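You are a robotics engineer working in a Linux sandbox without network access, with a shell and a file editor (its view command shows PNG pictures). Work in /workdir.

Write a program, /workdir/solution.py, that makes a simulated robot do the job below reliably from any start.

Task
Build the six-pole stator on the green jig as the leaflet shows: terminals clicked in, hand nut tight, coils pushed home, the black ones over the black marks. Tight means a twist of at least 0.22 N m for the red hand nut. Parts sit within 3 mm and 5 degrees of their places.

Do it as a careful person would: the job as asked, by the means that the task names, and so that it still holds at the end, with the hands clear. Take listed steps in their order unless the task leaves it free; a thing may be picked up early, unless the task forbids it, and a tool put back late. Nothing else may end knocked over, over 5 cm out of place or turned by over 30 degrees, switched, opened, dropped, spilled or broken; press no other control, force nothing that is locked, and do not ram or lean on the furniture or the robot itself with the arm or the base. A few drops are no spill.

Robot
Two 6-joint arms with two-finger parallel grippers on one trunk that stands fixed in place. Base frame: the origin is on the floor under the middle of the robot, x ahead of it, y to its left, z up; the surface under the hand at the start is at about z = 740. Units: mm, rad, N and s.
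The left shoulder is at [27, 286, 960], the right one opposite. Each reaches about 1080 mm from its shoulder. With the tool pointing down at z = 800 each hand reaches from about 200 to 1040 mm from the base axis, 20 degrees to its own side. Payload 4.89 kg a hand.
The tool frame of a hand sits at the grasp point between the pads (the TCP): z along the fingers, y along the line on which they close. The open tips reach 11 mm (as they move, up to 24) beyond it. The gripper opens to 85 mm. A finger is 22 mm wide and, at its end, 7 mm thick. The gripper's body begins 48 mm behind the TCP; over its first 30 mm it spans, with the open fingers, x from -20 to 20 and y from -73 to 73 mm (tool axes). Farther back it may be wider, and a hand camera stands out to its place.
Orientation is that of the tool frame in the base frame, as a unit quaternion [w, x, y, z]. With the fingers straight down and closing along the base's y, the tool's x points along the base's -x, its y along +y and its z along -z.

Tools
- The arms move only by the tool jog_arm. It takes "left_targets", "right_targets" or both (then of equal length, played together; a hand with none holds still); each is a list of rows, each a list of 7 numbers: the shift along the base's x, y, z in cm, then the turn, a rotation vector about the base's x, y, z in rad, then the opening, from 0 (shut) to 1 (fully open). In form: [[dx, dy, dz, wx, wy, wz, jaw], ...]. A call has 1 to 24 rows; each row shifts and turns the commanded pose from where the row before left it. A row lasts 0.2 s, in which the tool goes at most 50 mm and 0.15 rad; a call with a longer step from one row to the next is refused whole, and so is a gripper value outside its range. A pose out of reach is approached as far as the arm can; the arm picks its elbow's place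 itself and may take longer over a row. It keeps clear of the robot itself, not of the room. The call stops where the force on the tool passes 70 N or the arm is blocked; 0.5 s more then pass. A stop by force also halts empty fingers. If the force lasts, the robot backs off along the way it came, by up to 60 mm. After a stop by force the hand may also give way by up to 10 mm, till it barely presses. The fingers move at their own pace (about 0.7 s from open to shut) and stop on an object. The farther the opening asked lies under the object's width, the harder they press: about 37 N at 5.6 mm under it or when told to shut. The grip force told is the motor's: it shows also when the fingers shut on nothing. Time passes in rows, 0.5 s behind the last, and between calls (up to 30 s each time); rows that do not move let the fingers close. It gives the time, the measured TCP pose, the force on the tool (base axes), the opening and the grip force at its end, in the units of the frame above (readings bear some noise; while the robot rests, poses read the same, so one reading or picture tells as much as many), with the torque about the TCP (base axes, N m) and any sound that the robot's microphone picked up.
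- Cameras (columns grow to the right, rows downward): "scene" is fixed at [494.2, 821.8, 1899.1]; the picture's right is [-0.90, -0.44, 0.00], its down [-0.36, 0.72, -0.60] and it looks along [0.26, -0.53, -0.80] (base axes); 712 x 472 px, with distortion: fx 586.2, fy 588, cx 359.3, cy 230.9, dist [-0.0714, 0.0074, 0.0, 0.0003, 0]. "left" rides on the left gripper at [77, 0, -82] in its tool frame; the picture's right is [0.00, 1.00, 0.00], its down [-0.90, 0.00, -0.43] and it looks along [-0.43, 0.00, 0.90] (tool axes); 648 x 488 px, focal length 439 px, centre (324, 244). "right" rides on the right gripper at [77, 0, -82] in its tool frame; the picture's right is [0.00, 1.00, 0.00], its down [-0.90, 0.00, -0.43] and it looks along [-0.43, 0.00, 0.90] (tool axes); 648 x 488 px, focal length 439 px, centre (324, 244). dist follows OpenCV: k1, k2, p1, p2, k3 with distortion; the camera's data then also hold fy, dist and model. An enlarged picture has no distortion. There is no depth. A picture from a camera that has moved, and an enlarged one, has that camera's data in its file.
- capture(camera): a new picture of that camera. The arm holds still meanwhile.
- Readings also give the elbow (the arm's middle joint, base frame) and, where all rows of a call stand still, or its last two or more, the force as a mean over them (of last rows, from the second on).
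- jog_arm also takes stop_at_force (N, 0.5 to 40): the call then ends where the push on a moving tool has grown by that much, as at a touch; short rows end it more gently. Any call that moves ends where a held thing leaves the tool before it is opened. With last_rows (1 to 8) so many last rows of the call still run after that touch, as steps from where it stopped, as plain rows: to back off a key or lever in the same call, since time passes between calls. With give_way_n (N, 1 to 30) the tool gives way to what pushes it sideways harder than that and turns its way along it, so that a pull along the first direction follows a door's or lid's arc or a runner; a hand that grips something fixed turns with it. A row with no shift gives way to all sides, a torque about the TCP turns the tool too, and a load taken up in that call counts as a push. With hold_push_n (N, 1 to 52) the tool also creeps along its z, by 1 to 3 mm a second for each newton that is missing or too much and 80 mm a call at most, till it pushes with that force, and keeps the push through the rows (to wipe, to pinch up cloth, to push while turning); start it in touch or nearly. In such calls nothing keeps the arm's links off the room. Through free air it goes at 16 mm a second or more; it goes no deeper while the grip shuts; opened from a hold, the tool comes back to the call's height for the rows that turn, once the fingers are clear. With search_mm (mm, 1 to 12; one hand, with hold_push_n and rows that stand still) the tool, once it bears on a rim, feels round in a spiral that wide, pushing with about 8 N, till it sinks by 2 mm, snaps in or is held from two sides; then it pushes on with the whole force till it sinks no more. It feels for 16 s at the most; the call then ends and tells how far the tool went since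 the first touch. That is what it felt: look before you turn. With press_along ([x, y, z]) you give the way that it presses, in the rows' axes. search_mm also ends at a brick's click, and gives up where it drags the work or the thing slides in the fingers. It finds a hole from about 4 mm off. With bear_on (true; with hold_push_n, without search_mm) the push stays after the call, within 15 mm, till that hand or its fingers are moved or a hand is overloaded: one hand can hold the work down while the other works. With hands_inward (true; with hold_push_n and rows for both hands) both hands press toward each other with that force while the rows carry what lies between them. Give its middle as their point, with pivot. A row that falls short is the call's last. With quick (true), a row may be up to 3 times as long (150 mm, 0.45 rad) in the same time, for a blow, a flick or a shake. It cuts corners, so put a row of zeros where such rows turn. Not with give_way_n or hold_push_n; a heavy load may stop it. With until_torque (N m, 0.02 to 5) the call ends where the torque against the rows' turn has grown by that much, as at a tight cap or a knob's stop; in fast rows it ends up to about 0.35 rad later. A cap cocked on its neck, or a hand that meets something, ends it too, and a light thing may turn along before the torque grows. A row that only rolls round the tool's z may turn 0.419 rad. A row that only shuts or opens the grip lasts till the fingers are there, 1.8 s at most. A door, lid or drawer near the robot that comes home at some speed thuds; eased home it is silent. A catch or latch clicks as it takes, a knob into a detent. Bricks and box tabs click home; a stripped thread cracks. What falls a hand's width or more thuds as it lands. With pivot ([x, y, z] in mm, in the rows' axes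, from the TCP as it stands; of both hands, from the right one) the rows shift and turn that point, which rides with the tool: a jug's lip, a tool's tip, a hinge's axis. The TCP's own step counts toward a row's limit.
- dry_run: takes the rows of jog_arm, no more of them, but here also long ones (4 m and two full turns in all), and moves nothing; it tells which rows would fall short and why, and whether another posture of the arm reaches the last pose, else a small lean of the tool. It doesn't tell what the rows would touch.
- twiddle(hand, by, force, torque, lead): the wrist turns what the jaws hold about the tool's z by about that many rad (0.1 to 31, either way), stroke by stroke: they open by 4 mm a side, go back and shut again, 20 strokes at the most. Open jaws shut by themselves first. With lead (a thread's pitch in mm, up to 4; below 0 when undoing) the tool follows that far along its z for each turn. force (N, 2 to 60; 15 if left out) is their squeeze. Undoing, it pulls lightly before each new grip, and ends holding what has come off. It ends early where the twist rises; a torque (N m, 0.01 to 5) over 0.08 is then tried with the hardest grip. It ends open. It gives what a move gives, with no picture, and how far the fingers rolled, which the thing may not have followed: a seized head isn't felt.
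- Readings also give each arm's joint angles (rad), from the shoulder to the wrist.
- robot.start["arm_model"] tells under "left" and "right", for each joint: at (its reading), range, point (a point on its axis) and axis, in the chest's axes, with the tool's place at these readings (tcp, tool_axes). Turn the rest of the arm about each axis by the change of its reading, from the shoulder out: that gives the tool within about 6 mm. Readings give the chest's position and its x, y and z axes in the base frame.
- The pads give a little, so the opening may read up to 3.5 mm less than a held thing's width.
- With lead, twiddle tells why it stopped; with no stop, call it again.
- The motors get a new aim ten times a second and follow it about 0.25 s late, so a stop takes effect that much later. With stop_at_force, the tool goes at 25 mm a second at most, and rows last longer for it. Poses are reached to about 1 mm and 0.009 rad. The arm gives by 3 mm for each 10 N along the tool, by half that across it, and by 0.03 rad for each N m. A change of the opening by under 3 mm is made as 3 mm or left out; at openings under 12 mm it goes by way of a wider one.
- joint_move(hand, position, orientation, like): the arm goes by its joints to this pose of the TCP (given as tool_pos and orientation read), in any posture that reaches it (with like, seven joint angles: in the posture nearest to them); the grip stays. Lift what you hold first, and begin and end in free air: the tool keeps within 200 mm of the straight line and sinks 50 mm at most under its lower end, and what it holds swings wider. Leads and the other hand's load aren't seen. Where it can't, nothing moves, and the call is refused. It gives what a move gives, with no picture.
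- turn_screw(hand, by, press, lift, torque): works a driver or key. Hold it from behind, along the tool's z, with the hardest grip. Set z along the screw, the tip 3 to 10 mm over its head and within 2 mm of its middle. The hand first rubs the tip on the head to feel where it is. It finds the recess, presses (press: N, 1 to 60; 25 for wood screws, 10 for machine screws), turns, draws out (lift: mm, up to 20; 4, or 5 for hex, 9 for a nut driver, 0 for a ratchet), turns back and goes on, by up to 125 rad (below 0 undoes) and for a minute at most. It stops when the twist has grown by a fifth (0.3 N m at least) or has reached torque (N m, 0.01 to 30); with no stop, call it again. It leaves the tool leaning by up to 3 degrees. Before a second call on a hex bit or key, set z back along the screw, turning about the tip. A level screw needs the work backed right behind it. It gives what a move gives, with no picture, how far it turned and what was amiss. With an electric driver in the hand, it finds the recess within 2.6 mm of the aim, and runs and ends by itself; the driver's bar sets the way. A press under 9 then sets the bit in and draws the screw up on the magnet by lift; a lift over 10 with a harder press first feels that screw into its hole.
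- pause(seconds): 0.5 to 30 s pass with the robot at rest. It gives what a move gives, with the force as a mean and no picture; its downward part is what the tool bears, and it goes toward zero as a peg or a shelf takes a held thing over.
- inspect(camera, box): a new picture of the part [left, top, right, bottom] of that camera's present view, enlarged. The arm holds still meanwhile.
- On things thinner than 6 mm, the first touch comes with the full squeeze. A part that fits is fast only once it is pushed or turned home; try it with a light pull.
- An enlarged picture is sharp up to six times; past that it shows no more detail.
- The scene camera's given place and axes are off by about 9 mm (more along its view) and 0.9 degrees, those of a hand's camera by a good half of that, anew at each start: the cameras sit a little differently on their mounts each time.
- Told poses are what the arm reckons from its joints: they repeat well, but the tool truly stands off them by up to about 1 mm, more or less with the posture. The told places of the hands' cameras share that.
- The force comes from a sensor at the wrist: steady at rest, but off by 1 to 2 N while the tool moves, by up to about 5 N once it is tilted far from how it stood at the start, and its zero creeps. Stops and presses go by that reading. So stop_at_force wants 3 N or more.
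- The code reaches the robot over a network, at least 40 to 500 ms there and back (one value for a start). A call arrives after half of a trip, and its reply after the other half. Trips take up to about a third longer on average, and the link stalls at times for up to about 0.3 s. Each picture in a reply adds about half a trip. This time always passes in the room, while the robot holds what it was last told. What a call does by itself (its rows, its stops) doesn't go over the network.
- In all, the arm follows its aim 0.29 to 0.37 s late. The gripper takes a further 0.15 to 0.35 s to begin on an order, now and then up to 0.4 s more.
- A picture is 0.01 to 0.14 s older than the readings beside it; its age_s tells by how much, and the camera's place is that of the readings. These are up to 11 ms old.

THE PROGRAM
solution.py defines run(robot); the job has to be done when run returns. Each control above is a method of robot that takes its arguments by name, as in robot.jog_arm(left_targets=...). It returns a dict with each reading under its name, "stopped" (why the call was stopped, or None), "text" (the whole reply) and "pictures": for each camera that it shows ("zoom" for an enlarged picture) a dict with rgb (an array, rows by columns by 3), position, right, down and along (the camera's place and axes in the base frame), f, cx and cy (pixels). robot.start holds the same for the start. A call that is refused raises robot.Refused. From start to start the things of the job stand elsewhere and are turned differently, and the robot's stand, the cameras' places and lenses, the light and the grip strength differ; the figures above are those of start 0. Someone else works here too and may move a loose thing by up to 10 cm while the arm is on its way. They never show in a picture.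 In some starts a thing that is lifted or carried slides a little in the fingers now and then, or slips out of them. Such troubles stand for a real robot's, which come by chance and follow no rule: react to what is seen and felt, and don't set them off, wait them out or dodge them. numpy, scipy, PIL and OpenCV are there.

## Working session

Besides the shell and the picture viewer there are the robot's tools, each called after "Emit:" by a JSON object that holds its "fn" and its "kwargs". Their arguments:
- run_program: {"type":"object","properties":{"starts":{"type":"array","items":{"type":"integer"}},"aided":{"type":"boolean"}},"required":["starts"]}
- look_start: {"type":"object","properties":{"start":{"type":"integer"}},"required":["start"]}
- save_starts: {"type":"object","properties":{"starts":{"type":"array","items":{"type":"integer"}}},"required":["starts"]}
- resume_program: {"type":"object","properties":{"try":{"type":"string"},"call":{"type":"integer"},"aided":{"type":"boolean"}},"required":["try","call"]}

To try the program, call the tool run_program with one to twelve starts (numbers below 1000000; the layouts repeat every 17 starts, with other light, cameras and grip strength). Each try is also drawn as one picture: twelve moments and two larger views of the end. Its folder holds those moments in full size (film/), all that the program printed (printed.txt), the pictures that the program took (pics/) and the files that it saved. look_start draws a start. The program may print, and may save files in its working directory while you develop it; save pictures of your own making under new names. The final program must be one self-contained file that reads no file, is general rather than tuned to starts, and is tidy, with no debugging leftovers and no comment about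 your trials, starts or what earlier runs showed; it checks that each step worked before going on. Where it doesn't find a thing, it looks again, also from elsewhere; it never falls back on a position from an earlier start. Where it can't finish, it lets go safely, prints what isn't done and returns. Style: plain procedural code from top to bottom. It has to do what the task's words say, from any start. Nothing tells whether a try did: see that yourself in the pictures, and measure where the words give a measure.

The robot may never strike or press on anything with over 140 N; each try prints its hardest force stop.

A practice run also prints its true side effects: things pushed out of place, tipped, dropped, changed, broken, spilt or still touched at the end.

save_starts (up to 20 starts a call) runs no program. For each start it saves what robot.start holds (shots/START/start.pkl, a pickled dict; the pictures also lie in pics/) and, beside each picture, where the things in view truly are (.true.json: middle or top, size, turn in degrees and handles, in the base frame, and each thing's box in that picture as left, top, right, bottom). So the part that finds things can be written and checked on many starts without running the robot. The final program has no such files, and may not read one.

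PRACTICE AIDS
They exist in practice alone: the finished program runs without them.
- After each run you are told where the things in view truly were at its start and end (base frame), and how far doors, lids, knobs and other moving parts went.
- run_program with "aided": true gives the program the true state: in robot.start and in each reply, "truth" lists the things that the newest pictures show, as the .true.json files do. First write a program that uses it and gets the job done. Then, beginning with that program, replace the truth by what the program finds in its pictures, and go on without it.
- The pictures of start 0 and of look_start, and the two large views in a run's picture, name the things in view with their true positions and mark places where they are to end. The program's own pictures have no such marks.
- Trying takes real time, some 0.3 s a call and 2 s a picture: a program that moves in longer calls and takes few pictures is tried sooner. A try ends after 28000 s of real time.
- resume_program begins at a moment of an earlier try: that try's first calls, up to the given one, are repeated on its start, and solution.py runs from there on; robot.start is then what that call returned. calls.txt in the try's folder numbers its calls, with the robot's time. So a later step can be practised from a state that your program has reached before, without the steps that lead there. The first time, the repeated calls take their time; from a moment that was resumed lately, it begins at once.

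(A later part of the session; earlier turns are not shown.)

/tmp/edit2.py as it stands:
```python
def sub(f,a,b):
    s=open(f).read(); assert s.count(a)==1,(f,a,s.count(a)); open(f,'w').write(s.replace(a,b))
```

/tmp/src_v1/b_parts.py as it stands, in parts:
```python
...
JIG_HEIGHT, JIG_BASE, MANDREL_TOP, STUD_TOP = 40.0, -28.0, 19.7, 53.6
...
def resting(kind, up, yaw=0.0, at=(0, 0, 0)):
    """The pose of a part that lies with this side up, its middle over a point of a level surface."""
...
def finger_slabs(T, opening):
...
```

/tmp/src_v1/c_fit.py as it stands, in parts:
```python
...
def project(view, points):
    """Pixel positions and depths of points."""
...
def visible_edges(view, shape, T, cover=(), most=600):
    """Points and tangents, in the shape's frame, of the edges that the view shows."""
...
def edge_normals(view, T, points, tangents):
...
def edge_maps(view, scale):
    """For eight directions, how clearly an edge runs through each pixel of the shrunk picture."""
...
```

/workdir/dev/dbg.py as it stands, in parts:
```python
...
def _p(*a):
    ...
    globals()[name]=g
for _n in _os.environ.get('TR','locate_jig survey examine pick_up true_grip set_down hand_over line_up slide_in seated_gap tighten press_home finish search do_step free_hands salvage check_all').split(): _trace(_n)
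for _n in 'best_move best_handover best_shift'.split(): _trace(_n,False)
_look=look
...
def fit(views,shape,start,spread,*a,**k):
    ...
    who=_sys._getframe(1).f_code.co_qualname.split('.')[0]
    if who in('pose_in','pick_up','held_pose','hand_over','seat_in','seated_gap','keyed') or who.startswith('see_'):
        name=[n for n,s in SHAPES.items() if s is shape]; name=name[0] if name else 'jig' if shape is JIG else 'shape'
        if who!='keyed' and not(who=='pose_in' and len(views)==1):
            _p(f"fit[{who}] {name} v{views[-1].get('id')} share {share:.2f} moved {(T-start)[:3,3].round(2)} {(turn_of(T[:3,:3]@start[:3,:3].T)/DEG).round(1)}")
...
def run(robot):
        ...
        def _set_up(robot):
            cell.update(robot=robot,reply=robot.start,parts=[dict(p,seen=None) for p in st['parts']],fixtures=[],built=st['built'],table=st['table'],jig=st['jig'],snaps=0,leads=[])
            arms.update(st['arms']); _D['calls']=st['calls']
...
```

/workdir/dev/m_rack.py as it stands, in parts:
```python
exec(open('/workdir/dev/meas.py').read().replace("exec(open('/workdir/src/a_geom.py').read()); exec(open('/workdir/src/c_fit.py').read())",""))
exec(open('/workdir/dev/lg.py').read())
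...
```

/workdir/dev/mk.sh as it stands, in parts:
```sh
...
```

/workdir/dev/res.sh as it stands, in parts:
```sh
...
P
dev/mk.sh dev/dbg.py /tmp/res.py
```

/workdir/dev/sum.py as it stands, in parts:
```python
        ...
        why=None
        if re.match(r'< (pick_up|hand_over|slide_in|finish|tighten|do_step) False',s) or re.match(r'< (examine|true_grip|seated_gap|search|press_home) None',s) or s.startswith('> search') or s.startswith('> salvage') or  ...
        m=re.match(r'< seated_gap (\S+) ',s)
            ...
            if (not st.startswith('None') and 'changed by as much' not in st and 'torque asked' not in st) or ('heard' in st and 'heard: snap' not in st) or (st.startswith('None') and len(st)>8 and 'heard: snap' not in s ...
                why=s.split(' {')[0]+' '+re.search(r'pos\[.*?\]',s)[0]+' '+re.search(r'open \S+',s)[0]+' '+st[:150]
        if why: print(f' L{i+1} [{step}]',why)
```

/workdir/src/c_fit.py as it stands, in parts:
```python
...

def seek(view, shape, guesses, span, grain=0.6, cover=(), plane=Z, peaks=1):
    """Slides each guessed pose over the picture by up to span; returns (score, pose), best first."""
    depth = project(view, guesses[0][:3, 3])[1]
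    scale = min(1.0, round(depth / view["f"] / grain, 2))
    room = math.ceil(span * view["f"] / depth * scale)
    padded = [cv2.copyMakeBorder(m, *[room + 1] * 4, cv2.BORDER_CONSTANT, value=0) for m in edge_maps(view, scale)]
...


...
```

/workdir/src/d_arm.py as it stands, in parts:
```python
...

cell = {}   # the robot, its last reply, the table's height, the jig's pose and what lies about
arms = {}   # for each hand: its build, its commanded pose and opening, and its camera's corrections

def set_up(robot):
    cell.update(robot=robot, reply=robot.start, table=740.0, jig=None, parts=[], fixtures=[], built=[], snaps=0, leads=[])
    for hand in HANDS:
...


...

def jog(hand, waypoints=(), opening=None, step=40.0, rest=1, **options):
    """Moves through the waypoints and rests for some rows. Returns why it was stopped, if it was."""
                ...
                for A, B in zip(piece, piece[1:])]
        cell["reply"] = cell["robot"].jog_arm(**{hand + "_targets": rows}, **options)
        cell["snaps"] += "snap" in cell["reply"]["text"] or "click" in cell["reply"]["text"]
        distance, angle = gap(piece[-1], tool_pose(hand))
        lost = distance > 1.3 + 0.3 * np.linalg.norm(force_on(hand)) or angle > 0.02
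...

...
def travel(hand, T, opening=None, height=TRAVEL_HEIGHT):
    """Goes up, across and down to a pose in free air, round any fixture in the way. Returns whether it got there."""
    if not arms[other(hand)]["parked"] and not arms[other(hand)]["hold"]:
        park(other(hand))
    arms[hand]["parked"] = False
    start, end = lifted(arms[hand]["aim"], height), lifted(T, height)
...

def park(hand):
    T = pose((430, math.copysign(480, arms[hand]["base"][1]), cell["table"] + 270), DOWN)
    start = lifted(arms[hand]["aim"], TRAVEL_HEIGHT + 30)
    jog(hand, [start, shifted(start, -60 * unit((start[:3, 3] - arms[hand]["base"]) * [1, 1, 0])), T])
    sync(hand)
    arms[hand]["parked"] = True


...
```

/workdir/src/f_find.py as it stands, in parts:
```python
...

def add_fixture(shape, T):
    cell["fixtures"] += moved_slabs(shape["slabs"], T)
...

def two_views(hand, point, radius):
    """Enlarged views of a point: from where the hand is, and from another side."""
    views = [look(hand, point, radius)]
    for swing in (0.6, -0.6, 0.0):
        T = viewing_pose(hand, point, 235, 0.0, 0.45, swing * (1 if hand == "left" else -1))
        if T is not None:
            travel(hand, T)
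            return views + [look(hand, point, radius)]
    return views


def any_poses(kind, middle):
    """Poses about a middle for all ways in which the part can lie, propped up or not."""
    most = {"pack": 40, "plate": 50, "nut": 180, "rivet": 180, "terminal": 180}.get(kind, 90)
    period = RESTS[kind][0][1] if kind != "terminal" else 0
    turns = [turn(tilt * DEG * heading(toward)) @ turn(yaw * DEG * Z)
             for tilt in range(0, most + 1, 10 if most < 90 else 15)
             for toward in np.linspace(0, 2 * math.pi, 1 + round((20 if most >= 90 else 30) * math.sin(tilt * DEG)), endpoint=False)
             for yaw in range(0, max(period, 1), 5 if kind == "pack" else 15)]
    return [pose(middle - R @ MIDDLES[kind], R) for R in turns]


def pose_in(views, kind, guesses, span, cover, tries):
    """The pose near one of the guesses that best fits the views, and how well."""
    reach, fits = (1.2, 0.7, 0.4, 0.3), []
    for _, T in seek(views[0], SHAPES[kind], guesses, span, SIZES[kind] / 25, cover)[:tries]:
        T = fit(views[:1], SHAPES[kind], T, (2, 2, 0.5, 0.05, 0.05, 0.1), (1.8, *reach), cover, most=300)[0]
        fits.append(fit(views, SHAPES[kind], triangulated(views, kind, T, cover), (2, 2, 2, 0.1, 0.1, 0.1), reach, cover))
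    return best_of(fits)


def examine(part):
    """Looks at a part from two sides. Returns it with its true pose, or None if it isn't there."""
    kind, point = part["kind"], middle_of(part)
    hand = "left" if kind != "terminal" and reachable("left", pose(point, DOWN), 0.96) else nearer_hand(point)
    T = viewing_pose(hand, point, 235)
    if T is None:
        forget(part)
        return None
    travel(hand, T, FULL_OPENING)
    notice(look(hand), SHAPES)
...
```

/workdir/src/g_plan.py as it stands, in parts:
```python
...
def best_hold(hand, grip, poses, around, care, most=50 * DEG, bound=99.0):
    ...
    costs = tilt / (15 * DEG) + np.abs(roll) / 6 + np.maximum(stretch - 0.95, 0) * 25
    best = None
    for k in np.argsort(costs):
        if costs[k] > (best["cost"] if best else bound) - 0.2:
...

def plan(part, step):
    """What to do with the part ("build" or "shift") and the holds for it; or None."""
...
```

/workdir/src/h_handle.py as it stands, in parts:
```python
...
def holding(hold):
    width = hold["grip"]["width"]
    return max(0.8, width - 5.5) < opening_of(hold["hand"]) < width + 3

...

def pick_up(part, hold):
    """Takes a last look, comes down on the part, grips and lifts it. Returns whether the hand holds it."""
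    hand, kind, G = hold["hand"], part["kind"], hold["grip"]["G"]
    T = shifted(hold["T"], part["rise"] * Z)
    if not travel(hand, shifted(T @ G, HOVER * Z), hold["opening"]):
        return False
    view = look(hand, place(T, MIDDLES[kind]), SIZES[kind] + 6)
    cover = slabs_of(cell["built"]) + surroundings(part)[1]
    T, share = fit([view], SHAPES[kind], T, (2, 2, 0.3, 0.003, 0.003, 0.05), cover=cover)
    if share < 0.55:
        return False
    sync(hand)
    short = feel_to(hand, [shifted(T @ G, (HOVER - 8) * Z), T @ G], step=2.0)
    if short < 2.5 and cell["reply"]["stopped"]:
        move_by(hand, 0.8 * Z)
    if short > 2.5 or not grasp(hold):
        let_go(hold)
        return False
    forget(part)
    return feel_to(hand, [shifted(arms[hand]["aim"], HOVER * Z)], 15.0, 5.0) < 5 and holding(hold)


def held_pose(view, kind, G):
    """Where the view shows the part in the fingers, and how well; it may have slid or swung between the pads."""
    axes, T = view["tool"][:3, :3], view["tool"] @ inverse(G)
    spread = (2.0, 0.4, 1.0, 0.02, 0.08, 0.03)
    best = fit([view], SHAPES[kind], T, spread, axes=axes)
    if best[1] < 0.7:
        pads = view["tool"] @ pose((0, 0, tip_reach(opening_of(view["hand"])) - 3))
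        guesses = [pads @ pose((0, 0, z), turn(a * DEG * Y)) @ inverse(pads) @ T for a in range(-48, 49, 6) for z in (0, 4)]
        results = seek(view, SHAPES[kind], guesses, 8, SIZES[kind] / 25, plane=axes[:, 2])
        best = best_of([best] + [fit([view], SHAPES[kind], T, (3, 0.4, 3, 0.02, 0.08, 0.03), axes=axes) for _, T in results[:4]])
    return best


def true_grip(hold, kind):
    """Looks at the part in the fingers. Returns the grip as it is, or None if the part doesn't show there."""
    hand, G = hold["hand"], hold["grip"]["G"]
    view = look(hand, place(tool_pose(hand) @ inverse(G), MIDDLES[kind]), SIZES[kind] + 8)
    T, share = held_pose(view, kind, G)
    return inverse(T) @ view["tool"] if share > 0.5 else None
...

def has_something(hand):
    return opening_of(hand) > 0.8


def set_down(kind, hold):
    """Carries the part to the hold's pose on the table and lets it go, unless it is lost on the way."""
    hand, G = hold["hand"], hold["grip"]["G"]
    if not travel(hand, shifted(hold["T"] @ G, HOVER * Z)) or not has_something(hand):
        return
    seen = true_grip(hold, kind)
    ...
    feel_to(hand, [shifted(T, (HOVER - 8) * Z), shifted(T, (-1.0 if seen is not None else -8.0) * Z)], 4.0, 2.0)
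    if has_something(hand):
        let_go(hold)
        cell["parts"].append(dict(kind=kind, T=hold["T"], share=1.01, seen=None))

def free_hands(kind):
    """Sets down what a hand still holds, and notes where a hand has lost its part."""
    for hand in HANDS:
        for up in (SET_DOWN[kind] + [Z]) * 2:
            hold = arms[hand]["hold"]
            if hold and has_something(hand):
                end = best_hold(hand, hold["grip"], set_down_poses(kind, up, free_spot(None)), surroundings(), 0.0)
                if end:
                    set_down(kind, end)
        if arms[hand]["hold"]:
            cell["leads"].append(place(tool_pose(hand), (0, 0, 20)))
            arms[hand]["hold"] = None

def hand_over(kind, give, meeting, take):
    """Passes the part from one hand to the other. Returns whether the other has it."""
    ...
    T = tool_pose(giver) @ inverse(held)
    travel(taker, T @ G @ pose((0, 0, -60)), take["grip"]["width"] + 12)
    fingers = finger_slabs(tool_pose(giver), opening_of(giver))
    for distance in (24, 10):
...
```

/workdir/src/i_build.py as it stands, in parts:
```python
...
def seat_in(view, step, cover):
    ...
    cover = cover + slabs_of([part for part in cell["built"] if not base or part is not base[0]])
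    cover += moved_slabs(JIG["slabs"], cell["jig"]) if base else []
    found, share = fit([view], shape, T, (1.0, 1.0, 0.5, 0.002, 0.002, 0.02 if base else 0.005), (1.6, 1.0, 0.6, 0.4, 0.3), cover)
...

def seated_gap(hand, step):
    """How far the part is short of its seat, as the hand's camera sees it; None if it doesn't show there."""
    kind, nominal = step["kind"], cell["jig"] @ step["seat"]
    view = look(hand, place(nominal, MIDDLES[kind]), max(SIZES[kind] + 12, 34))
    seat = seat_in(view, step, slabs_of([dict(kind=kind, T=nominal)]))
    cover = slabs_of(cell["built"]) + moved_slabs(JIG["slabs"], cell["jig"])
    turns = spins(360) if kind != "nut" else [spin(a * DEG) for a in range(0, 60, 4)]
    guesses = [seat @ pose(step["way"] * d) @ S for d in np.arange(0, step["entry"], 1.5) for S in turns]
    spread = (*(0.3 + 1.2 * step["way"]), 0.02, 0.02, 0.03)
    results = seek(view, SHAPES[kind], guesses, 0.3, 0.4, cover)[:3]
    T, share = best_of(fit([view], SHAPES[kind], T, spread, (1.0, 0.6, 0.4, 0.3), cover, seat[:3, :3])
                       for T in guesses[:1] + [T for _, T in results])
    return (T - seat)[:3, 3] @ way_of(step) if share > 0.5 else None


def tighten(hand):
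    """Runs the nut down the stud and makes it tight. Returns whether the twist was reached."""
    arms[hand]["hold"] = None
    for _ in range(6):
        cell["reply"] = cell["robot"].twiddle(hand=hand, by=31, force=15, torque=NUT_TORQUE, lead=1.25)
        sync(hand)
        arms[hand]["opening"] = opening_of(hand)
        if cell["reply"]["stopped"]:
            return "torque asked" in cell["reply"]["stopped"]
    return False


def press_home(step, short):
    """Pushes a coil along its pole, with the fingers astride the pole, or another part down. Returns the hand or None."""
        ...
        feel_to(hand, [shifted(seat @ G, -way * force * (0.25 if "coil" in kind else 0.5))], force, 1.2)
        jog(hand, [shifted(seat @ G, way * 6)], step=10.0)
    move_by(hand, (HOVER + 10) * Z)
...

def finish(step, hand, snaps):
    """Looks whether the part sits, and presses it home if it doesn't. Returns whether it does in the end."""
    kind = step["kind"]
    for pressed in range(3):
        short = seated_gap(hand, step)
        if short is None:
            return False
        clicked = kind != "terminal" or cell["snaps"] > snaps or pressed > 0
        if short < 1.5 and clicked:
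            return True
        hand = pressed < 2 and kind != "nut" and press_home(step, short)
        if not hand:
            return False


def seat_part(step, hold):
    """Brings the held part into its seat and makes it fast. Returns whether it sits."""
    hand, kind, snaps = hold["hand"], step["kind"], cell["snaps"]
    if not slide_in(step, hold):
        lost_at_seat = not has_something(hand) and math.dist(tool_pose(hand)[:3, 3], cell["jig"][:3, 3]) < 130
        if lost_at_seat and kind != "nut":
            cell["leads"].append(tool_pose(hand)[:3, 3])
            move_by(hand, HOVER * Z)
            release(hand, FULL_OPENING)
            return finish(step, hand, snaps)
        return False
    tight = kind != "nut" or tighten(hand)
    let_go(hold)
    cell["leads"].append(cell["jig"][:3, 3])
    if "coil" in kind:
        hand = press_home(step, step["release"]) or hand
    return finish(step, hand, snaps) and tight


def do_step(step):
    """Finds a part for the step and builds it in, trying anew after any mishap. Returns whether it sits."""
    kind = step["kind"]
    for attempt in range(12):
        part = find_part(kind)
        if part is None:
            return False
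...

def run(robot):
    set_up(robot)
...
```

```bash
cd /workdir && cat > /tmp/e.py <<'P'
exec(open('/tmp/edit2.py').read())
d='src/d_arm.py'
sub(d,'''cell = {}   # the robot, its last reply, the table's height, the jig's pose and what lies about
arms = {}   # for each hand: its build, its commanded pose and opening, and its camera's corrections''',
'''cell = {}   # the robot, its last reply, the table's height, the jig's pose, what lies about and what has gone wrong
arms = {}   # for each hand: its build, its commanded pose and opening, its hold and its camera's corrections''')
sub(d,'''    cell.update(robot=robot, reply=robot.start, table=740.0, jig=None, parts=[], fixtures=[], built=[], snaps=0, leads=[])''',
'''    cell.update(robot=robot, reply=robot.start, table=740.0, jig=None, fixtures=[], parts=[], built=[],
                snaps=0, lead=None, failed=[])''')
sub(d,'''        cell["reply"] = cell["robot"].jog_arm(**{hand + "_targets": rows}, **options)
        cell["snaps"] += "snap" in cell["reply"]["text"] or "click" in cell["reply"]["text"]
''','''        take_in(cell["robot"].jog_arm(**{hand + "_targets": rows}, **options))
''')
sub(d,'''def jog(hand,''','''def take_in(reply):
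    """Keeps a reply, counts the snaps heard, and notes the place where a hand finds itself empty."""
    cell["reply"] = reply
    cell["snaps"] += "snap" in reply["text"] or "click" in reply["text"]
    for hand in HANDS:
        if arms[hand]["hold"] and opening_of(hand) < 0.8:
            arms[hand]["hold"], cell["lead"] = None, place(tool_pose(hand), (0, 0, 20))


def jog(hand,''')
sub(d,'''    if not arms[other(hand)]["parked"] and not arms[other(hand)]["hold"]:
        park(other(hand))
''','''    if not arms[other(hand)]["parked"] and not arms[other(hand)]["hold"] and not park(other(hand)):
        return False
''')
sub(d,'''    arms[hand]["parked"] = True
''','''    arms[hand]["parked"] = gap(T, tool_pose(hand))[0] < 50
    return arms[hand]["parked"]
''')
sub(d,'''def park(hand):
''','''def park(hand):
    """Takes the hand out of the other's way. Returns whether it got there."""
''')

f='src/f_find.py'
s=open(f).read()
i=s.index('def two_views('); 
s=s[:i]+'''def two_views(hand, point, radius):
    """Enlarged views of a point: from where the hand is, and from another side."""
    views = [look(hand, point, radius)]
    for swing in (0.6, -0.6, 0.0):
        T = viewing_pose(hand, point, 235, 0.0, 0.45, swing * (1 if hand == "left" else -1))
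        if T is not None and travel(hand, T):
            return views + [look(hand, point, radius)]
    return views


def any_poses(kind, middle):
    """Poses about a middle for all ways in which the part can lie, propped up or not."""
    most, step = {"pack": (50, 10), "plate": (60, 10), "nut": (180, 15), "rivet": (180, 15), "terminal": (180, 15)}.get(kind, (90, 15))
    period = 1 if kind in ("rivet", "terminal", "collar") else RESTS[kind][0][1]
    turns = [turn(tilt * DEG * heading(toward)) @ turn(yaw * DEG * Z) for tilt in range(0, most + 1, step)
             for toward in np.linspace(0, 2 * math.pi, 1 + round(300 / step * math.sin(tilt * DEG)), endpoint=False)
             for yaw in range(0, period, 6 if kind == "pack" else 15)]
    return [pose(middle - R @ MIDDLES[kind], R) for R in turns]


def triangulated(views, kind, T, cover):
    """Fits the pose to the first view, slides it along the line of sight to where the second shows it, and fits both.

    The two cameras' told places disagree a little, so the second is shifted to agree with the first.
    """
    shape, reach = SHAPES[kind], (1.2, 0.7, 0.4, 0.3)
    T, share = fit(views[:1], shape, T, (2, 2, 0.5, 0.07, 0.07, 0.1), (1.8, *reach), cover, most=300)
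    if len(views) < 2 or share < 0.4:
        return T, share
    first, second = [unit(place(T, MIDDLES[kind]) - view["T"][:3, 3]) for view in views]
    across = unit(np.cross(first, second))
    guesses = [shifted(T, first * along + across * aside) for along in np.arange(-22, 23, 1.0) for aside in (-1, 0, 1)]
    for _, P in seek(views[1], shape, guesses, 0.4, 0.6, cover)[:1]:
        axes = np.array([first, across, np.cross(first, across)]).T
        P = fit(views[1:], shape, P, (3, 1, 0.01, 0.003, 0.003, 0.003), reach, cover, axes, 300)[0]
        aside = across * ((P - T)[:3, 3] @ across)
        agreed = dict(views[1], T=shifted(views[1]["T"], -aside))
        return fit([views[0], agreed], shape, shifted(P, -aside), (2, 2, 2, 0.1, 0.1, 0.1), reach, cover)
    return T, 0.0


def pose_in(views, kind, guesses, cover, tries):
    """The pose near one of the guesses that best fits the views, and how well."""
    results = seek(views[0], SHAPES[kind], guesses, 9, SIZES[kind] / 25, cover)
    return best_of(triangulated(views, kind, T, cover) for _, T in results[:tries])


def settled(kind, T):
    """The pose made to rest on the ground if it nearly does, and how much higher the part was seen."""
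    middle = place(T, MIDDLES[kind])
    for up, _ in RESTS[kind]:
        if abs(up[2]) < 0.9 and kind in ("rivet", "terminal", "collar"):
            up = unit(T[2, :3] * [1, 1, 0]) * up[0] + up[2] * Z
        if T[2, :3] @ up > math.cos(4 * DEG):
            R = turn_between(T[:3, :3] @ up, Z) @ T[:3, :3]
            T = pose(middle - R @ MIDDLES[kind], R)
    rise = place(T, POINTS[kind])[:, 2].min() - ground_under(middle)[2]
    return (shifted(T, -rise * Z), rise) if -4.0 < rise < 2.0 else (T, 0.0)


def examine(part):
    """Looks at a part from two sides. Returns it with its true pose, or None if it isn't there."""
    kind, point = part["kind"], middle_of(part)
    hand = "left" if kind != "terminal" and reachable("left", pose(point, DOWN), 0.96) else nearer_hand(point)
    T = viewing_pose(hand, point, 235)
    if T is None or not travel(hand, T, FULL_OPENING):
        forget(part)
        return None
    notice(look(hand), SHAPES)
    if not any(old is part for old in cell["parts"]):
        part = min([old for old in cell["parts"] if old["kind"] == kind and math.dist(middle_of(old), point) < 30] or [part],
                   key=lambda old: math.dist(middle_of(old), point))
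    forget(part)
    point = middle_of(part)
    views = two_views(hand, point, SIZES[kind] + 10)
    cover = slabs_of(cell["built"] + [old for old in cell["parts"] if old["share"] > 0.7]) + jig_slabs()
    floor = point - Z * (point[2] - place(part["T"], POINTS[kind])[:, 2].min())
    T, share = pose_in(views, kind, [part["T"]] + rest_poses(kind, floor, 4 if kind == "pack" else 10), cover, 4)
    if share < 0.72:
        T, share = best_of([(T, share), pose_in(views, kind, any_poses(kind, point), cover, 10)])
    if share < 0.55:
        return None
    T, rise = settled(kind, keyed(views, kind, T))
    part = dict(kind="coil" in kind and coil_kind(views[0], T) or kind, T=T, rise=rise, share=1.0, seen=None)
    forget(*[old for old in cell["parts"] if old["share"] < 0.8 and overlap(old, part)])
    cell["parts"].append(part)
    return part if part["kind"] == kind else None


# ----------------------------------------------------------------------------
# Searching for a part that was moved, dropped or overlooked.
# ----------------------------------------------------------------------------

def blank_known_edges(view, grain):
    """Takes the edges of the jig and of the known parts out of what seek is drawn to."""
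    things = [(JIG, cell["jig"])] + [(SHAPES[part["kind"]], part["T"]) for part in cell["built"] + cell["parts"]]
    cover = jig_slabs() + slabs_of(cell["built"])
    scale = seek_scale(view, cell["jig"][:3, 3], grain)
    maps = edge_maps(view, scale)
    for shape, T in things:
        points, tangents = visible_edges(view, shape, T, [], 3000)
        shown = ~hidden(cover, place(T, points), view["T"][:3, 3], -0.7)
        pixels, normals, _ = edge_normals(view, T, points[shown], tangents[shown])
        for (u, v), normal in zip(np.round((pixels + 0.5) * scale - 0.5).astype(int), normals):
            for k in (-1, 0, 1):
                cv2.circle(maps[(round(math.atan2(normal[1], normal[0]) * 8 / math.pi) + k) % 8], (int(u), int(v)), 2, 0, -1)
    return scale


def stray_on_work(kind, hand, swing):
    """Looks for a part that lies, in whatever way, on the jig or on what is built. Returns it, or None."""
    middle, grain = cell["jig"][:3, 3], max(0.8, SIZES[kind] / 22)
    T = viewing_pose(hand, middle, 270, 0.0, 0.1, swing)
    if T is None or not travel(hand, T, FULL_OPENING):
        return None
    views = two_views(hand, middle, 75 + SIZES[kind])
    scale, eye = blank_known_edges(views[0], grain), views[0]["T"][:3, 3]
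    cover, fits = slabs_of(cell["built"]) + jig_slabs(), []
    for height in (-18, 8, 34):
        guesses = any_poses(kind, middle + height * Z)
        for _, T in seek(views[0], SHAPES[kind], guesses, 80, scale=scale)[:8]:
            point = place(T, MIDDLES[kind])
            R = turn_between(unit(middle + height * Z - eye), unit(point - eye)) @ T[:3, :3]
            fits.append(triangulated(views, kind, pose(point - R @ MIDDLES[kind], R), cover))
    T, share = best_of((T, share) for T, share in fits if clearance(cover, place(T, POINTS[kind][::3]), 1.0) > -1.5)
    return examine(dict(kind=kind, T=T)) if share > 0.5 else None


def vantage_points(lead):
    """Point, distance, lean and swing of the views to take in search of a part: about a lead, or all over the table."""
    if lead is not None:
        lead = np.r_[lead[:2], cell["table"]]
        return ([(lead, 330, 0.0, 0.0), (lead, 280, 0.5, 0.7), (lead, 280, 0.5, -0.7)]
                + [(lead + 140 * way, 330, 0.0, 0.0) for way in headings(45, 90)])
    middle = np.r_[cell["jig"][:2, 3], cell["table"]]
    return ([(middle + (x, y, 0), 390, 0.0, 0.0) for x, y in OVERVIEW]
            + [(middle + (x * side, y, 0), 300, 0.3, 0.5 * side) for y, side in zip(range(470, -600, -170), [1, -1] * 4)
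               for x in (-260, -90, 80, 250)])


def search(kind, lead=None):
    """Looks until it has found a further part of this kind. Returns it, or None."""
    known = [middle_of(part) for part in cell["parts"] if part["kind"] == kind]
    by_jig = lead is None or math.dist(lead[:2], cell["jig"][:2, 3]) < 150
    looks_at_work = [("left", 0.0), ("right", 0.0), ("left", -1.0), ("right", 1.0)] if by_jig else []
    for count, (point, distance, lean, swing) in enumerate(vantage_points(lead)):
        view = view_from_above(point, distance, lean, swing)
        if view:
            notice(view, SHAPES)
        for part in sorted((part for part in cell["parts"] if part["kind"] == kind), key=lambda part: -part["share"]):
            if all(math.dist(middle_of(part), old) > 12 for old in known):
                known.append(middle_of(part))
                part = examine(part)
                if part:
                    return part
        if looks_at_work and count >= (len(OVERVIEW) if lead is None else 0):
            part = stray_on_work(kind, *looks_at_work.pop(0))
            if part:
                return part
    return None


def find_part(kind):
    """The next part of this kind, looked at closely; one that has gone astray comes first. None if there is none."""
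    lead, cell["lead"] = cell["lead"], None
    part = None if lead is None else search(kind, lead)
    for _ in range(8):
        known = [part for part in cell["parts"] if part["kind"] == kind]
        if part or not known:
            break
        part = examine(max(known, key=lambda part: part["share"]))
    return part or search(kind)
'''
s=s.replace('''def add_fixture(''','''def jig_slabs():
    return moved_slabs(JIG["slabs"], cell["jig"])


def add_fixture(''',1)
open(f,'w').write(s)

c='src/c_fit.py'
sub(c,'''def seek(view, shape, guesses, span, grain=0.6, cover=(), plane=Z, peaks=1):''','''def seek_scale(view, point, grain):
    """How much the picture may be shrunk for a pixel to span this grain at the point."""
    return min(1.0, round(project(view, point)[1] / view["f"] / grain, 2))


def seek(view, shape, guesses, span, grain=0.6, cover=(), plane=Z, peaks=1, scale=None):''')
sub(c,'''    depth = project(view, guesses[0][:3, 3])[1]
    scale = min(1.0, round(depth / view["f"] / grain, 2))
    room = math.ceil(span * view["f"] / depth * scale)''','''    scale = scale or seek_scale(view, guesses[0][:3, 3], grain)
    room = math.ceil(span * view["f"] / project(view, guesses[0][:3, 3])[1] * scale)''')

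g='src/g_plan.py'
sub(g,'''    best = None
    for k in np.argsort(costs):''','''    for T in cell["failed"]:
        costs += 3 * ((np.linalg.norm(tools[:, :3, 3] - T[:3, 3], axis=1) < 6) & (np.abs(tools[:, :3, 1] @ T[:3, 1]) > 0.95))
    best = None
    for k in np.argsort(costs):''')
s=open(g).read()
i=s.index('def plan(part')
s=s[:i]+'''def best_nudge(part):
    """A hand and the two poses between which its shut fingers push the part into the open; or None."""
    fixed, middle = surroundings(part)[0], middle_of(part)
    points, tips = place(part["T"], POINTS[part["kind"]][::4]), gripper_points(0.0)
    best, least = None, 99.0
    for way in headings(0, 20):
        if min(clearance(fixed, points + way * d + 1.5 * Z, 1.0) for d in (5, 15, 30)) < -1.0:
            continue
        gain = clearance([piece for piece in fixed if top_of(piece) > points[:, 2].min() + 3], points + way * 35, 30.0)
        behind = middle + way * ((points - middle) @ way).min()
        for tilt, toward in [(0, X)] + [(tilt, toward) for tilt in (20, 35, 50) for toward in headings(0, 30)]:
            for roll in range(0, 360, 45):
                R = turn(tilt * DEG * toward) @ turn(math.atan2(way[1], way[0]) * Z) @ DOWN @ turn(roll * DEG * Z)
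                cost = tilt / 15 - gain / 10 + (roll % 90) / 90
                T = pose(behind, R)
                body = place(T, tips)
                T = shifted(T, (points[:, 2].min() + 2.0 - body[:, 2].min()) * Z)
                body = place(T, tips)
                low = body[body[:, 2] < points[:, 2].max()]
                if cost >= least or not len(low):
                    continue
                T = shifted(T, (behind - low.mean(0)) * [1, 1, 0] - way * (((low - low.mean(0)) @ way).max() + 2))
                path = [T @ pose((0, 0, -d)) for d in (45, 30, 15, 0)] + [shifted(T, way * d) for d in (12, 24, 37)]
                hands = [hand for hand in HANDS if reachable(hand, np.array(path)).all()]
                if hands and all(clearance(fixed, place(P, tips), 2.0) > 0.7 for P in path[::-1]):
                    best, least = (hands[0], T, path[-1]), cost
    return best


def plan(part, step):
    """What to do with the part ("build", "shift" or "nudge") and how; or None twice."""
    targets = release_poses(step)
    for care in (2.0, -3.0):
        holds = best_move(part, "build", targets, care) or best_handover(part, targets, care)
        if holds:
            return "build", holds
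        holds = best_shift(part, care)
        if holds:
            return "shift", holds
    push = best_nudge(part)
    return push and "nudge", push
'''
open(g,'w').write(s)

h='src/h_handle.py'
sub(h,'''    return max(0.8, width - 5.5) < opening_of(hold["hand"]) < width + 3''','''    return arms[hold["hand"]]["hold"] is not None and width - 5.5 < opening_of(hold["hand"]) < width + 3''')
s=open(h).read()
i=s.index('def pick_up('); j=s.index('def held_pose')
s=s[:i]+'''def pick_up(part, hold):
    """Takes a last look, comes down on the part, grips and lifts it. Returns whether the hand holds it."""
    hand, kind, G = hold["hand"], part["kind"], hold["grip"]["G"]
    T = shifted(hold["T"], 0.5 * part["rise"] * Z)
    forget(part)
    cell["lead"] = middle_of(part)
    if not travel(hand, shifted(T @ G, HOVER * Z), hold["opening"]):
        cell["failed"].append(T @ G)
        return False
    view = look(hand, place(T, MIDDLES[kind]), SIZES[kind] + 6)
    cover = slabs_of(cell["built"] + [old for old in cell["parts"] if old["share"] > 0.7]) + jig_slabs()
    T, share = fit([view], SHAPES[kind], T, (2, 2, 0.3, 0.003, 0.003, 0.05), cover=cover)
    if share < 0.5:
        cell["failed"].append(T @ G)
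        return False
    sync(hand)
    short = feel_to(hand, [shifted(T @ G, (HOVER - 8) * Z), T @ G], step=2.0)
    if short < 2.5 and cell["reply"]["stopped"]:
        move_by(hand, 0.8 * Z)
    if short < 2.5 and grasp(hold) and feel_to(hand, [shifted(arms[hand]["aim"], HOVER * Z)], 15.0, 5.0) < 5 and holding(hold):
        cell["lead"] = None
        return True
    cell["failed"].append(T @ G)
    if arms[hand]["hold"]:
        feel_to(hand, [T @ G], step=2.0)
    let_go(hold)
    return False


def nudge(part, hand, start, end):
    """Pushes a part, which can't be gripped where it lies, with the shut fingers."""
    forget(part)
    cell["lead"] = middle_of(part) + (end - start)[:3, 3]
    back = pose((0, 0, -45))
    if travel(hand, start @ back, 0.0):
        if feel_to(hand, [start], 4.0, 2.0) < 4:
            feel_to(hand, [end], 10.0, 3.0)
        jog(hand, [arms[hand]["aim"] @ back], step=5.0, stop_at_force=10.0)


'''+s[j:]
s=s.replace('''def has_something(hand):
    return opening_of(hand) > 0.8


''','')
s=s.replace('''or not has_something(hand):
        return''','''or not arms[hand]["hold"]:
        return''').replace('''    if has_something(hand):
        let_go(hold)''','''    if arms[hand]["hold"]:
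        let_go(hold)''')
i=s.index('def free_hands('); j=s.index('def hand_over')
s=s[:i]+'''def free_hands(kind):
    """Sets down what a hand still holds."""
    for hand in HANDS:
        for up in (SET_DOWN[kind] + [Z]) * 2:
            hold = arms[hand]["hold"]
            end = hold and best_hold(hand, hold["grip"], set_down_poses(kind, up, free_spot(None)), surroundings(), -3.0)
            if end:
                set_down(kind, end)


'''+s[j:]
s=s.replace('''    travel(taker, T @ G @ pose((0, 0, -60)), take["grip"]["width"] + 12)
''','''    if not travel(taker, T @ G @ pose((0, 0, -60)), take["grip"]["width"] + 12) or not holding(give):
        return False
''')
open(h,'w').write(s)

b='src/i_build.py'
s=open(b).read()
s=s.replace('moved_slabs(JIG["slabs"], cell["jig"])','jig_slabs()')
s=s.replace('''        cell["reply"] = cell["robot"].twiddle(hand=hand, by=31, force=15, torque=NUT_TORQUE, lead=1.25)''','''        take_in(cell["robot"].twiddle(hand=hand, by=31, force=15, torque=NUT_TORQUE, lead=1.25))''')
s=s.replace('''        jog(hand, [shifted(seat @ G, way * 6)], step=10.0)''','''        jog(hand, [shifted(seat @ G, way * 4)], step=1.5)''')
i=s.index('def seated_gap('); j=s.index('def tighten')
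s=s[:i]+'''def seated_gap(hand, step):
    """How far the part is short of its seat and how askew, as the hand's camera sees it; None if it doesn't show there."""
    kind, nominal = step["kind"], cell["jig"] @ step["seat"]
    view = look(hand, place(nominal, MIDDLES[kind]), max(SIZES[kind] + 12, 34))
    seat = seat_in(view, step, slabs_of([dict(kind=kind, T=nominal)]))
    cover = slabs_of([part for part in cell["built"] if not np.allclose(part["T"], nominal)]) + jig_slabs()
    turns = spins(360) if kind != "nut" else [spin(a * DEG) for a in range(0, 60, 4)]
    guesses = [seat @ pose(step["way"] * d) @ S for d in np.arange(0, step["entry"], 1.5) for S in turns]
    spread = (*(0.3 + 1.2 * step["way"]), 0.02, 0.02, 0.03)
    results = seek(view, SHAPES[kind], guesses, 0.3, 0.4, cover)[:3]
    T, share = best_of(fit([view], SHAPES[kind], T, spread, (1.0, 0.6, 0.4, 0.3), cover, seat[:3, :3])
                       for T in guesses[:1] + [T for _, T in results])
    askew = math.acos(min(1.0, (T[:3, :3] @ step["way"]) @ (seat[:3, :3] @ step["way"])))
    return ((T - seat)[:3, 3] @ way_of(step), askew) if share > 0.55 else None


def look_at_seat(hand, step):
    """Like seated_gap, but goes on to look from other sides if the part doesn't show."""
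    seen = hand and seated_gap(hand, step)
    point = place(cell["jig"] @ step["seat"], MIDDLES[step["kind"]])
    for hand, swing in (("left", 0.0), ("right", 0.0)):
        T = not seen and viewing_pose(hand, point, 210, 0.0, 0.1, swing)
        if T is not None and not seen and travel(hand, T, FULL_OPENING):
            seen = seated_gap(hand, step)
    return seen


'''+s[j:]
i=s.index('def finish(')
s=s[:i]+'''def finish(step, hand, snaps):
    """Looks whether the part sits, and presses it home if it doesn't. Returns whether it does in the end."""
    kind = step["kind"]
    for pressed in range(3):
        seen = look_at_seat(hand, step)
        if not seen:
            return False
        short, askew = seen
        if kind == "terminal" and cell["snaps"] == snaps and not pressed:
            short = max(short, 3.0)
        if short < (2.3 if kind == "rivet" or pressed == 2 else 1.2) and askew < (4.5 if pressed == 2 else 3) * DEG:
            return True
        hand = pressed < 2 and kind != "nut" and press_home(step, max(short, 1.0))
        if not hand:
            return False


def seat_part(step, hold):
    """Brings the held part into its seat and makes it fast. Returns whether it sits."""
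    hand, kind, snaps = hold["hand"], step["kind"], cell["snaps"]
    if not slide_in(step, hold):
        if arms[hand]["hold"]:
            cell["failed"].append(hold["T"] @ hold["grip"]["G"])
            return False
        fell_in = kind != "nut" and math.dist(cell["lead"][:2], (cell["jig"] @ step["seat"])[:2, 3]) < 35
        return fell_in and finish(step, None, snaps)
    tight = kind != "nut" or tighten(hand)
    let_go(hold)
    cell["lead"] = cell["jig"][:3, 3]
    if "coil" in kind:
        hand = press_home(step, step["release"]) or hand
    return finish(step, hand, snaps) and tight


def do_step(step):
    """Finds a part for the step and builds it in, trying anew after any mishap. Returns whether it sits."""
    kind = step["kind"]
    for attempt in range(14):
        part = find_part(kind)
        if part is None:
            return False
        use, how = plan(part, step)
        if use is None:
            part["share"] = 0.6 - 0.01 * attempt
        elif use == "nudge":
            nudge(part, *how)
        elif pick_up(part, how[0]):
            if use == "shift":
                set_down(kind, how[1])
            elif (len(how) == 2 or hand_over(kind, *how)) and seat_part(step, how[-1]):
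                cell["built"].append(dict(kind=kind, T=cell["jig"] @ step["seat"]))
                cell.update(lead=None, failed=[])
                return True
        free_hands(kind)
    return False


'''+s[s.index('def run(robot)'):]
open(b,'w').write(s)

D='dev/dbg.py'
sub(D,"snaps=0,leads=[]","snaps=0,lead=None,failed=[]")
sub(D,"finish search do_step free_hands salvage check_all","finish search do_step stray_on_work nudge check_all")
sub(D,"'best_move best_handover best_shift'","'best_move best_handover best_shift best_nudge'")
sub(D,"if who in('pose_in',","if who in('triangulated',")
sub(D,"not(who=='pose_in' and len(views)==1)","not(who=='triangulated' and len(views)==1)")
P
python3 /tmp/e.py; sed -i 's/fit\\\[pose_in\\\]/fit\\[triangulated\\]/' dev/tr.sh; python3 - <<'P'
s=open('/workdir/dev/sum.py').read()
s=s.replace('''m=re.match(r'< seated_gap (\\S+) ',s)
        if m and m[1]!='None' and abs(float(m[1]))>1.1: why=s''','''m=re.match(r'< seated_gap \\((\\S+), (\\S+)\\)',s)
        if m and (abs(float(m[1]))>(2 if 'rivet' in step else 1.1) or float(m[2])>0.05): why=s''')
s=s.replace("s.startswith('> salvage')","s.startswith('> nudge') or s.startswith('< stray_on') or s.startswith('< best_nudge')")
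s=s.replace("st[:150]","re.sub(r'stopped in (row \\d+) \\((\\w+) hand\\)',r'\\1 \\2',st.split('; the commanded')[0])[:90]")
open('/workdir/dev/sum.py','w').write(s)
P
cat >> dev/dbg.py <<'P'
_stray=stray_on_work
def stray_on_work(kind,hand,swing):
    tv=globals()['two_views']
    def two(h,p,r):
        V=tv(h,p,r); globals()['two_views']=tv
        strip=lambda L:[{k:v for k,v in p.items() if k!='seen'} for p in L]
        _os.makedirs('stray',exist_ok=True)
        _pk.dump(dict(kind=kind,views=[{k:v[k] for k in('rgb','f','centre','hand','tool','T','id')} for v in V],jig=cell['jig'],table=cell['table'],built=strip(cell['built']),parts=strip(cell['parts']),fix=_D.get('fix'),arms=arms),open(f"stray/{V[0]['id']:03d}.pkl",'wb'))
        return V
    globals()['two_views']=two
    try: return _stray(kind,hand,swing)
    finally: globals()['two_views']=tv
P
cat > dev/drop.py <<'P'

# dev only: lets go of parts over the jig once, to practise recovery
import random as _rd
_slide=slide_in; _dropped=set()
def slide_in(step,hold):
    n=len(cell['built']); _rd.seed(int(cell['jig'][0,3]*1000)+n)
    if n not in _dropped and _rd.random()<DROP_P:
        _dropped.add(n); hand=hold['hand']; T=lifted(hold['T']@hold['grip']['G'],TRAVEL_HEIGHT)
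        T=shifted(T,_rd.uniform(0,55)*heading(_rd.uniform(0,6.3)))
        if travel(hand,T) and holding(hold):
            _p('! dropping',step['kind'],(place(T,(0,0,20))-cell['jig'][:3,3]).round())
            h=arms[hand]['hold']; release(hand,hold['grip']['width']+8); arms[hand]['hold']=h; set_opening(hand,0)
            return False
        return False
    return _slide(step,hold)
DROP_P=0.35
P
dev/mk.sh dev/dbg.py; sed -n '/^def look_at_seat/,/^def tighten/p' solution.py
```

```text
def look_at_seat(hand, step):
    """Like seated_gap, but goes on to look from other sides if the part doesn't show."""
    seen = hand and seated_gap(hand, step)
    point = place(cell["jig"] @ step["seat"], MIDDLES[step["kind"]])
    for hand, swing in (("left", 0.0), ("right", 0.0)):
        T = not seen and viewing_pose(hand, point, 210, 0.0, 0.1, swing)
        if T is not None and not seen and travel(hand, T, FULL_OPENING):
            seen = seated_gap(hand, step)
    return seen


def tighten(hand):
```

```bash
cd /workdir && cat >> dev/lg.py <<'P'
def loadstate(f):
    st=pickle.load(open(f,'rb'))
    cell.update(parts=[dict(p,seen=None) for p in st['parts']],fixtures=[],built=st['built'],table=st['table'],jig=st['jig'],snaps=0,lead=None,failed=[])
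    arms.update(st['arms'])
    for a in arms.values(): a.setdefault('hold',None)
    for n,T in st['fix']: add_fixture(globals()[n],T)
    for v in st.get('views',[]): v['fingers']=finger_slabs(v['tool'],85)
    return st
P
cat > dev/t_nudge.py <<'P'
exec(open('/workdir/dev/lg.py').read())
np.set_printoptions(precision=1,suppress=True,linewidth=170)
rng=np.random.default_rng(1)
for n,kind,up in((8,'terminal',X),(4,'rivet',RESTS['rivet'][1][0]),(15,'copper coil',X),(11,'nut',Z)):
    loadstate(f'runs/011_start2/st/{n:02d}.pkl'); step=steps()[n]
    for k in range(5):
        while 1:
            r=rng.uniform(30,55); a=rng.uniform(0,6.3)
            T=resting(kind,up,rng.uniform(0,6.3),place(cell['jig'],r*heading(a)+JIG_BASE*Z))
            if clearance(surroundings()[0],place(T,POINTS[kind])+0.5*Z,1)>0: break
        part=dict(kind=kind,T=T,rise=0,share=1); t=time.time(); use,how=plan(part,step)
        ex=''
        if use=='nudge': ex=f"tilt {math.degrees(math.acos(-how[1][2,2])):.0f} way {(how[2]-how[1])[:3,3]} at {middle_of(part)-cell['jig'][:3,3]}"
        print(kind,f'r{r:.0f} a{math.degrees(a)%60:.0f}',use,ex,f'{time.time()-t:.0f}s',flush=True)
P
OMP_NUM_THREADS=1 timeout 560 python3 dev/t_nudge.py
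```

```text
terminal r43 a43 nudge tilt 50 way [ 34.8 -12.7   0. ] at [-12.4 -40.9 -23.6] 54s
terminal r54 a53 nudge tilt 50 way [ 28.3 -23.8   0. ] at [ 49.6  20.6 -23.6] 39s
terminal r51 a28 nudge tilt 35 way [-37.   0.   0.] at [ 27.1  42.9 -23.6] 41s
terminal r38 a45 None  45s
terminal r41 a48 None  44s
rivet r35 a35 nudge tilt 50 way [  6.4 -36.4   0. ] at [ 35.    2.9 -24.2] 21s
rivet r37 a55 nudge tilt 50 way [ 34.8 -12.7   0. ] at [  3.1  36.9 -24.2] 16s
rivet r54 a22 nudge tilt 50 way [-6.4 36.4  0. ] at [-53.5   7.9 -24.2] 18s
rivet r43 a42 nudge tilt 50 way [28.3 23.8  0. ] at [ 28.6 -32.  -24.2] 19s
rivet r49 a41 nudge tilt 50 way [-28.3 -23.8   0. ] at [-32.6  37.1 -24.2] 26s
copper coil r52 a16 nudge tilt 50 way [-34.8  12.7   0. ] at [-35.5 -37.3 -18. ] 21s
copper coil r48 a2 nudge tilt 50 way [ -6.4 -36.4   0. ] at [-40.9 -25.2 -18. ] 15s
copper coil r51 a20 shift  3s
copper coil r48 a56 shift  2s
copper coil r52 a48 shift  4s
nut r55 a28 nudge tilt 20 way [-6.4 36.4  0. ] at [ 54.9  -2.1 -17.5] 13s
nut r47 a46 nudge tilt 50 way [34.8 12.7  0. ] at [ 34.4 -32.7 -17.5] 18s
nut r54 a40 nudge tilt 20 way [ 18.5 -32.    0. ] at [-53.5  -9.1 -17.5] 16s
nut r49 a35 nudge tilt 20 way [-18.5 -32.    0. ] at [-28.4  39.9 -17.5] 17s
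nut r47 a1 build  0s
```

```bash
cd /workdir && cat > /tmp/e.py <<'P'
exec(open('/tmp/edit2.py').read())
g='src/g_plan.py'
sub(g,"for tilt in (20, 35, 50) for toward","for tilt in (20, 35, 50, 63) for toward")
sub(g,"    fixed, middle = surroundings(part)[0], middle_of(part)\n","    (fixed, loose), middle = surroundings(part), middle_of(part)\n")
sub(g,"all(clearance(fixed, place(P, tips), 2.0) > 0.7 for P in path[::-1])","all(clearance(fixed + loose, place(P, tips), 2.0) > 0.7 for P in path[::-1])")
sub(g,"                if cost >= least or not len(low):\n                    continue\n","")
sub(g,"                T = pose(behind, R)\n","                if cost >= least:\n                    continue\n                T = pose(behind, R)\n")
P
python3 /tmp/e.py; dev/mk.sh dev/dbg.py dev/drop.py
```

```text
(no output)
```

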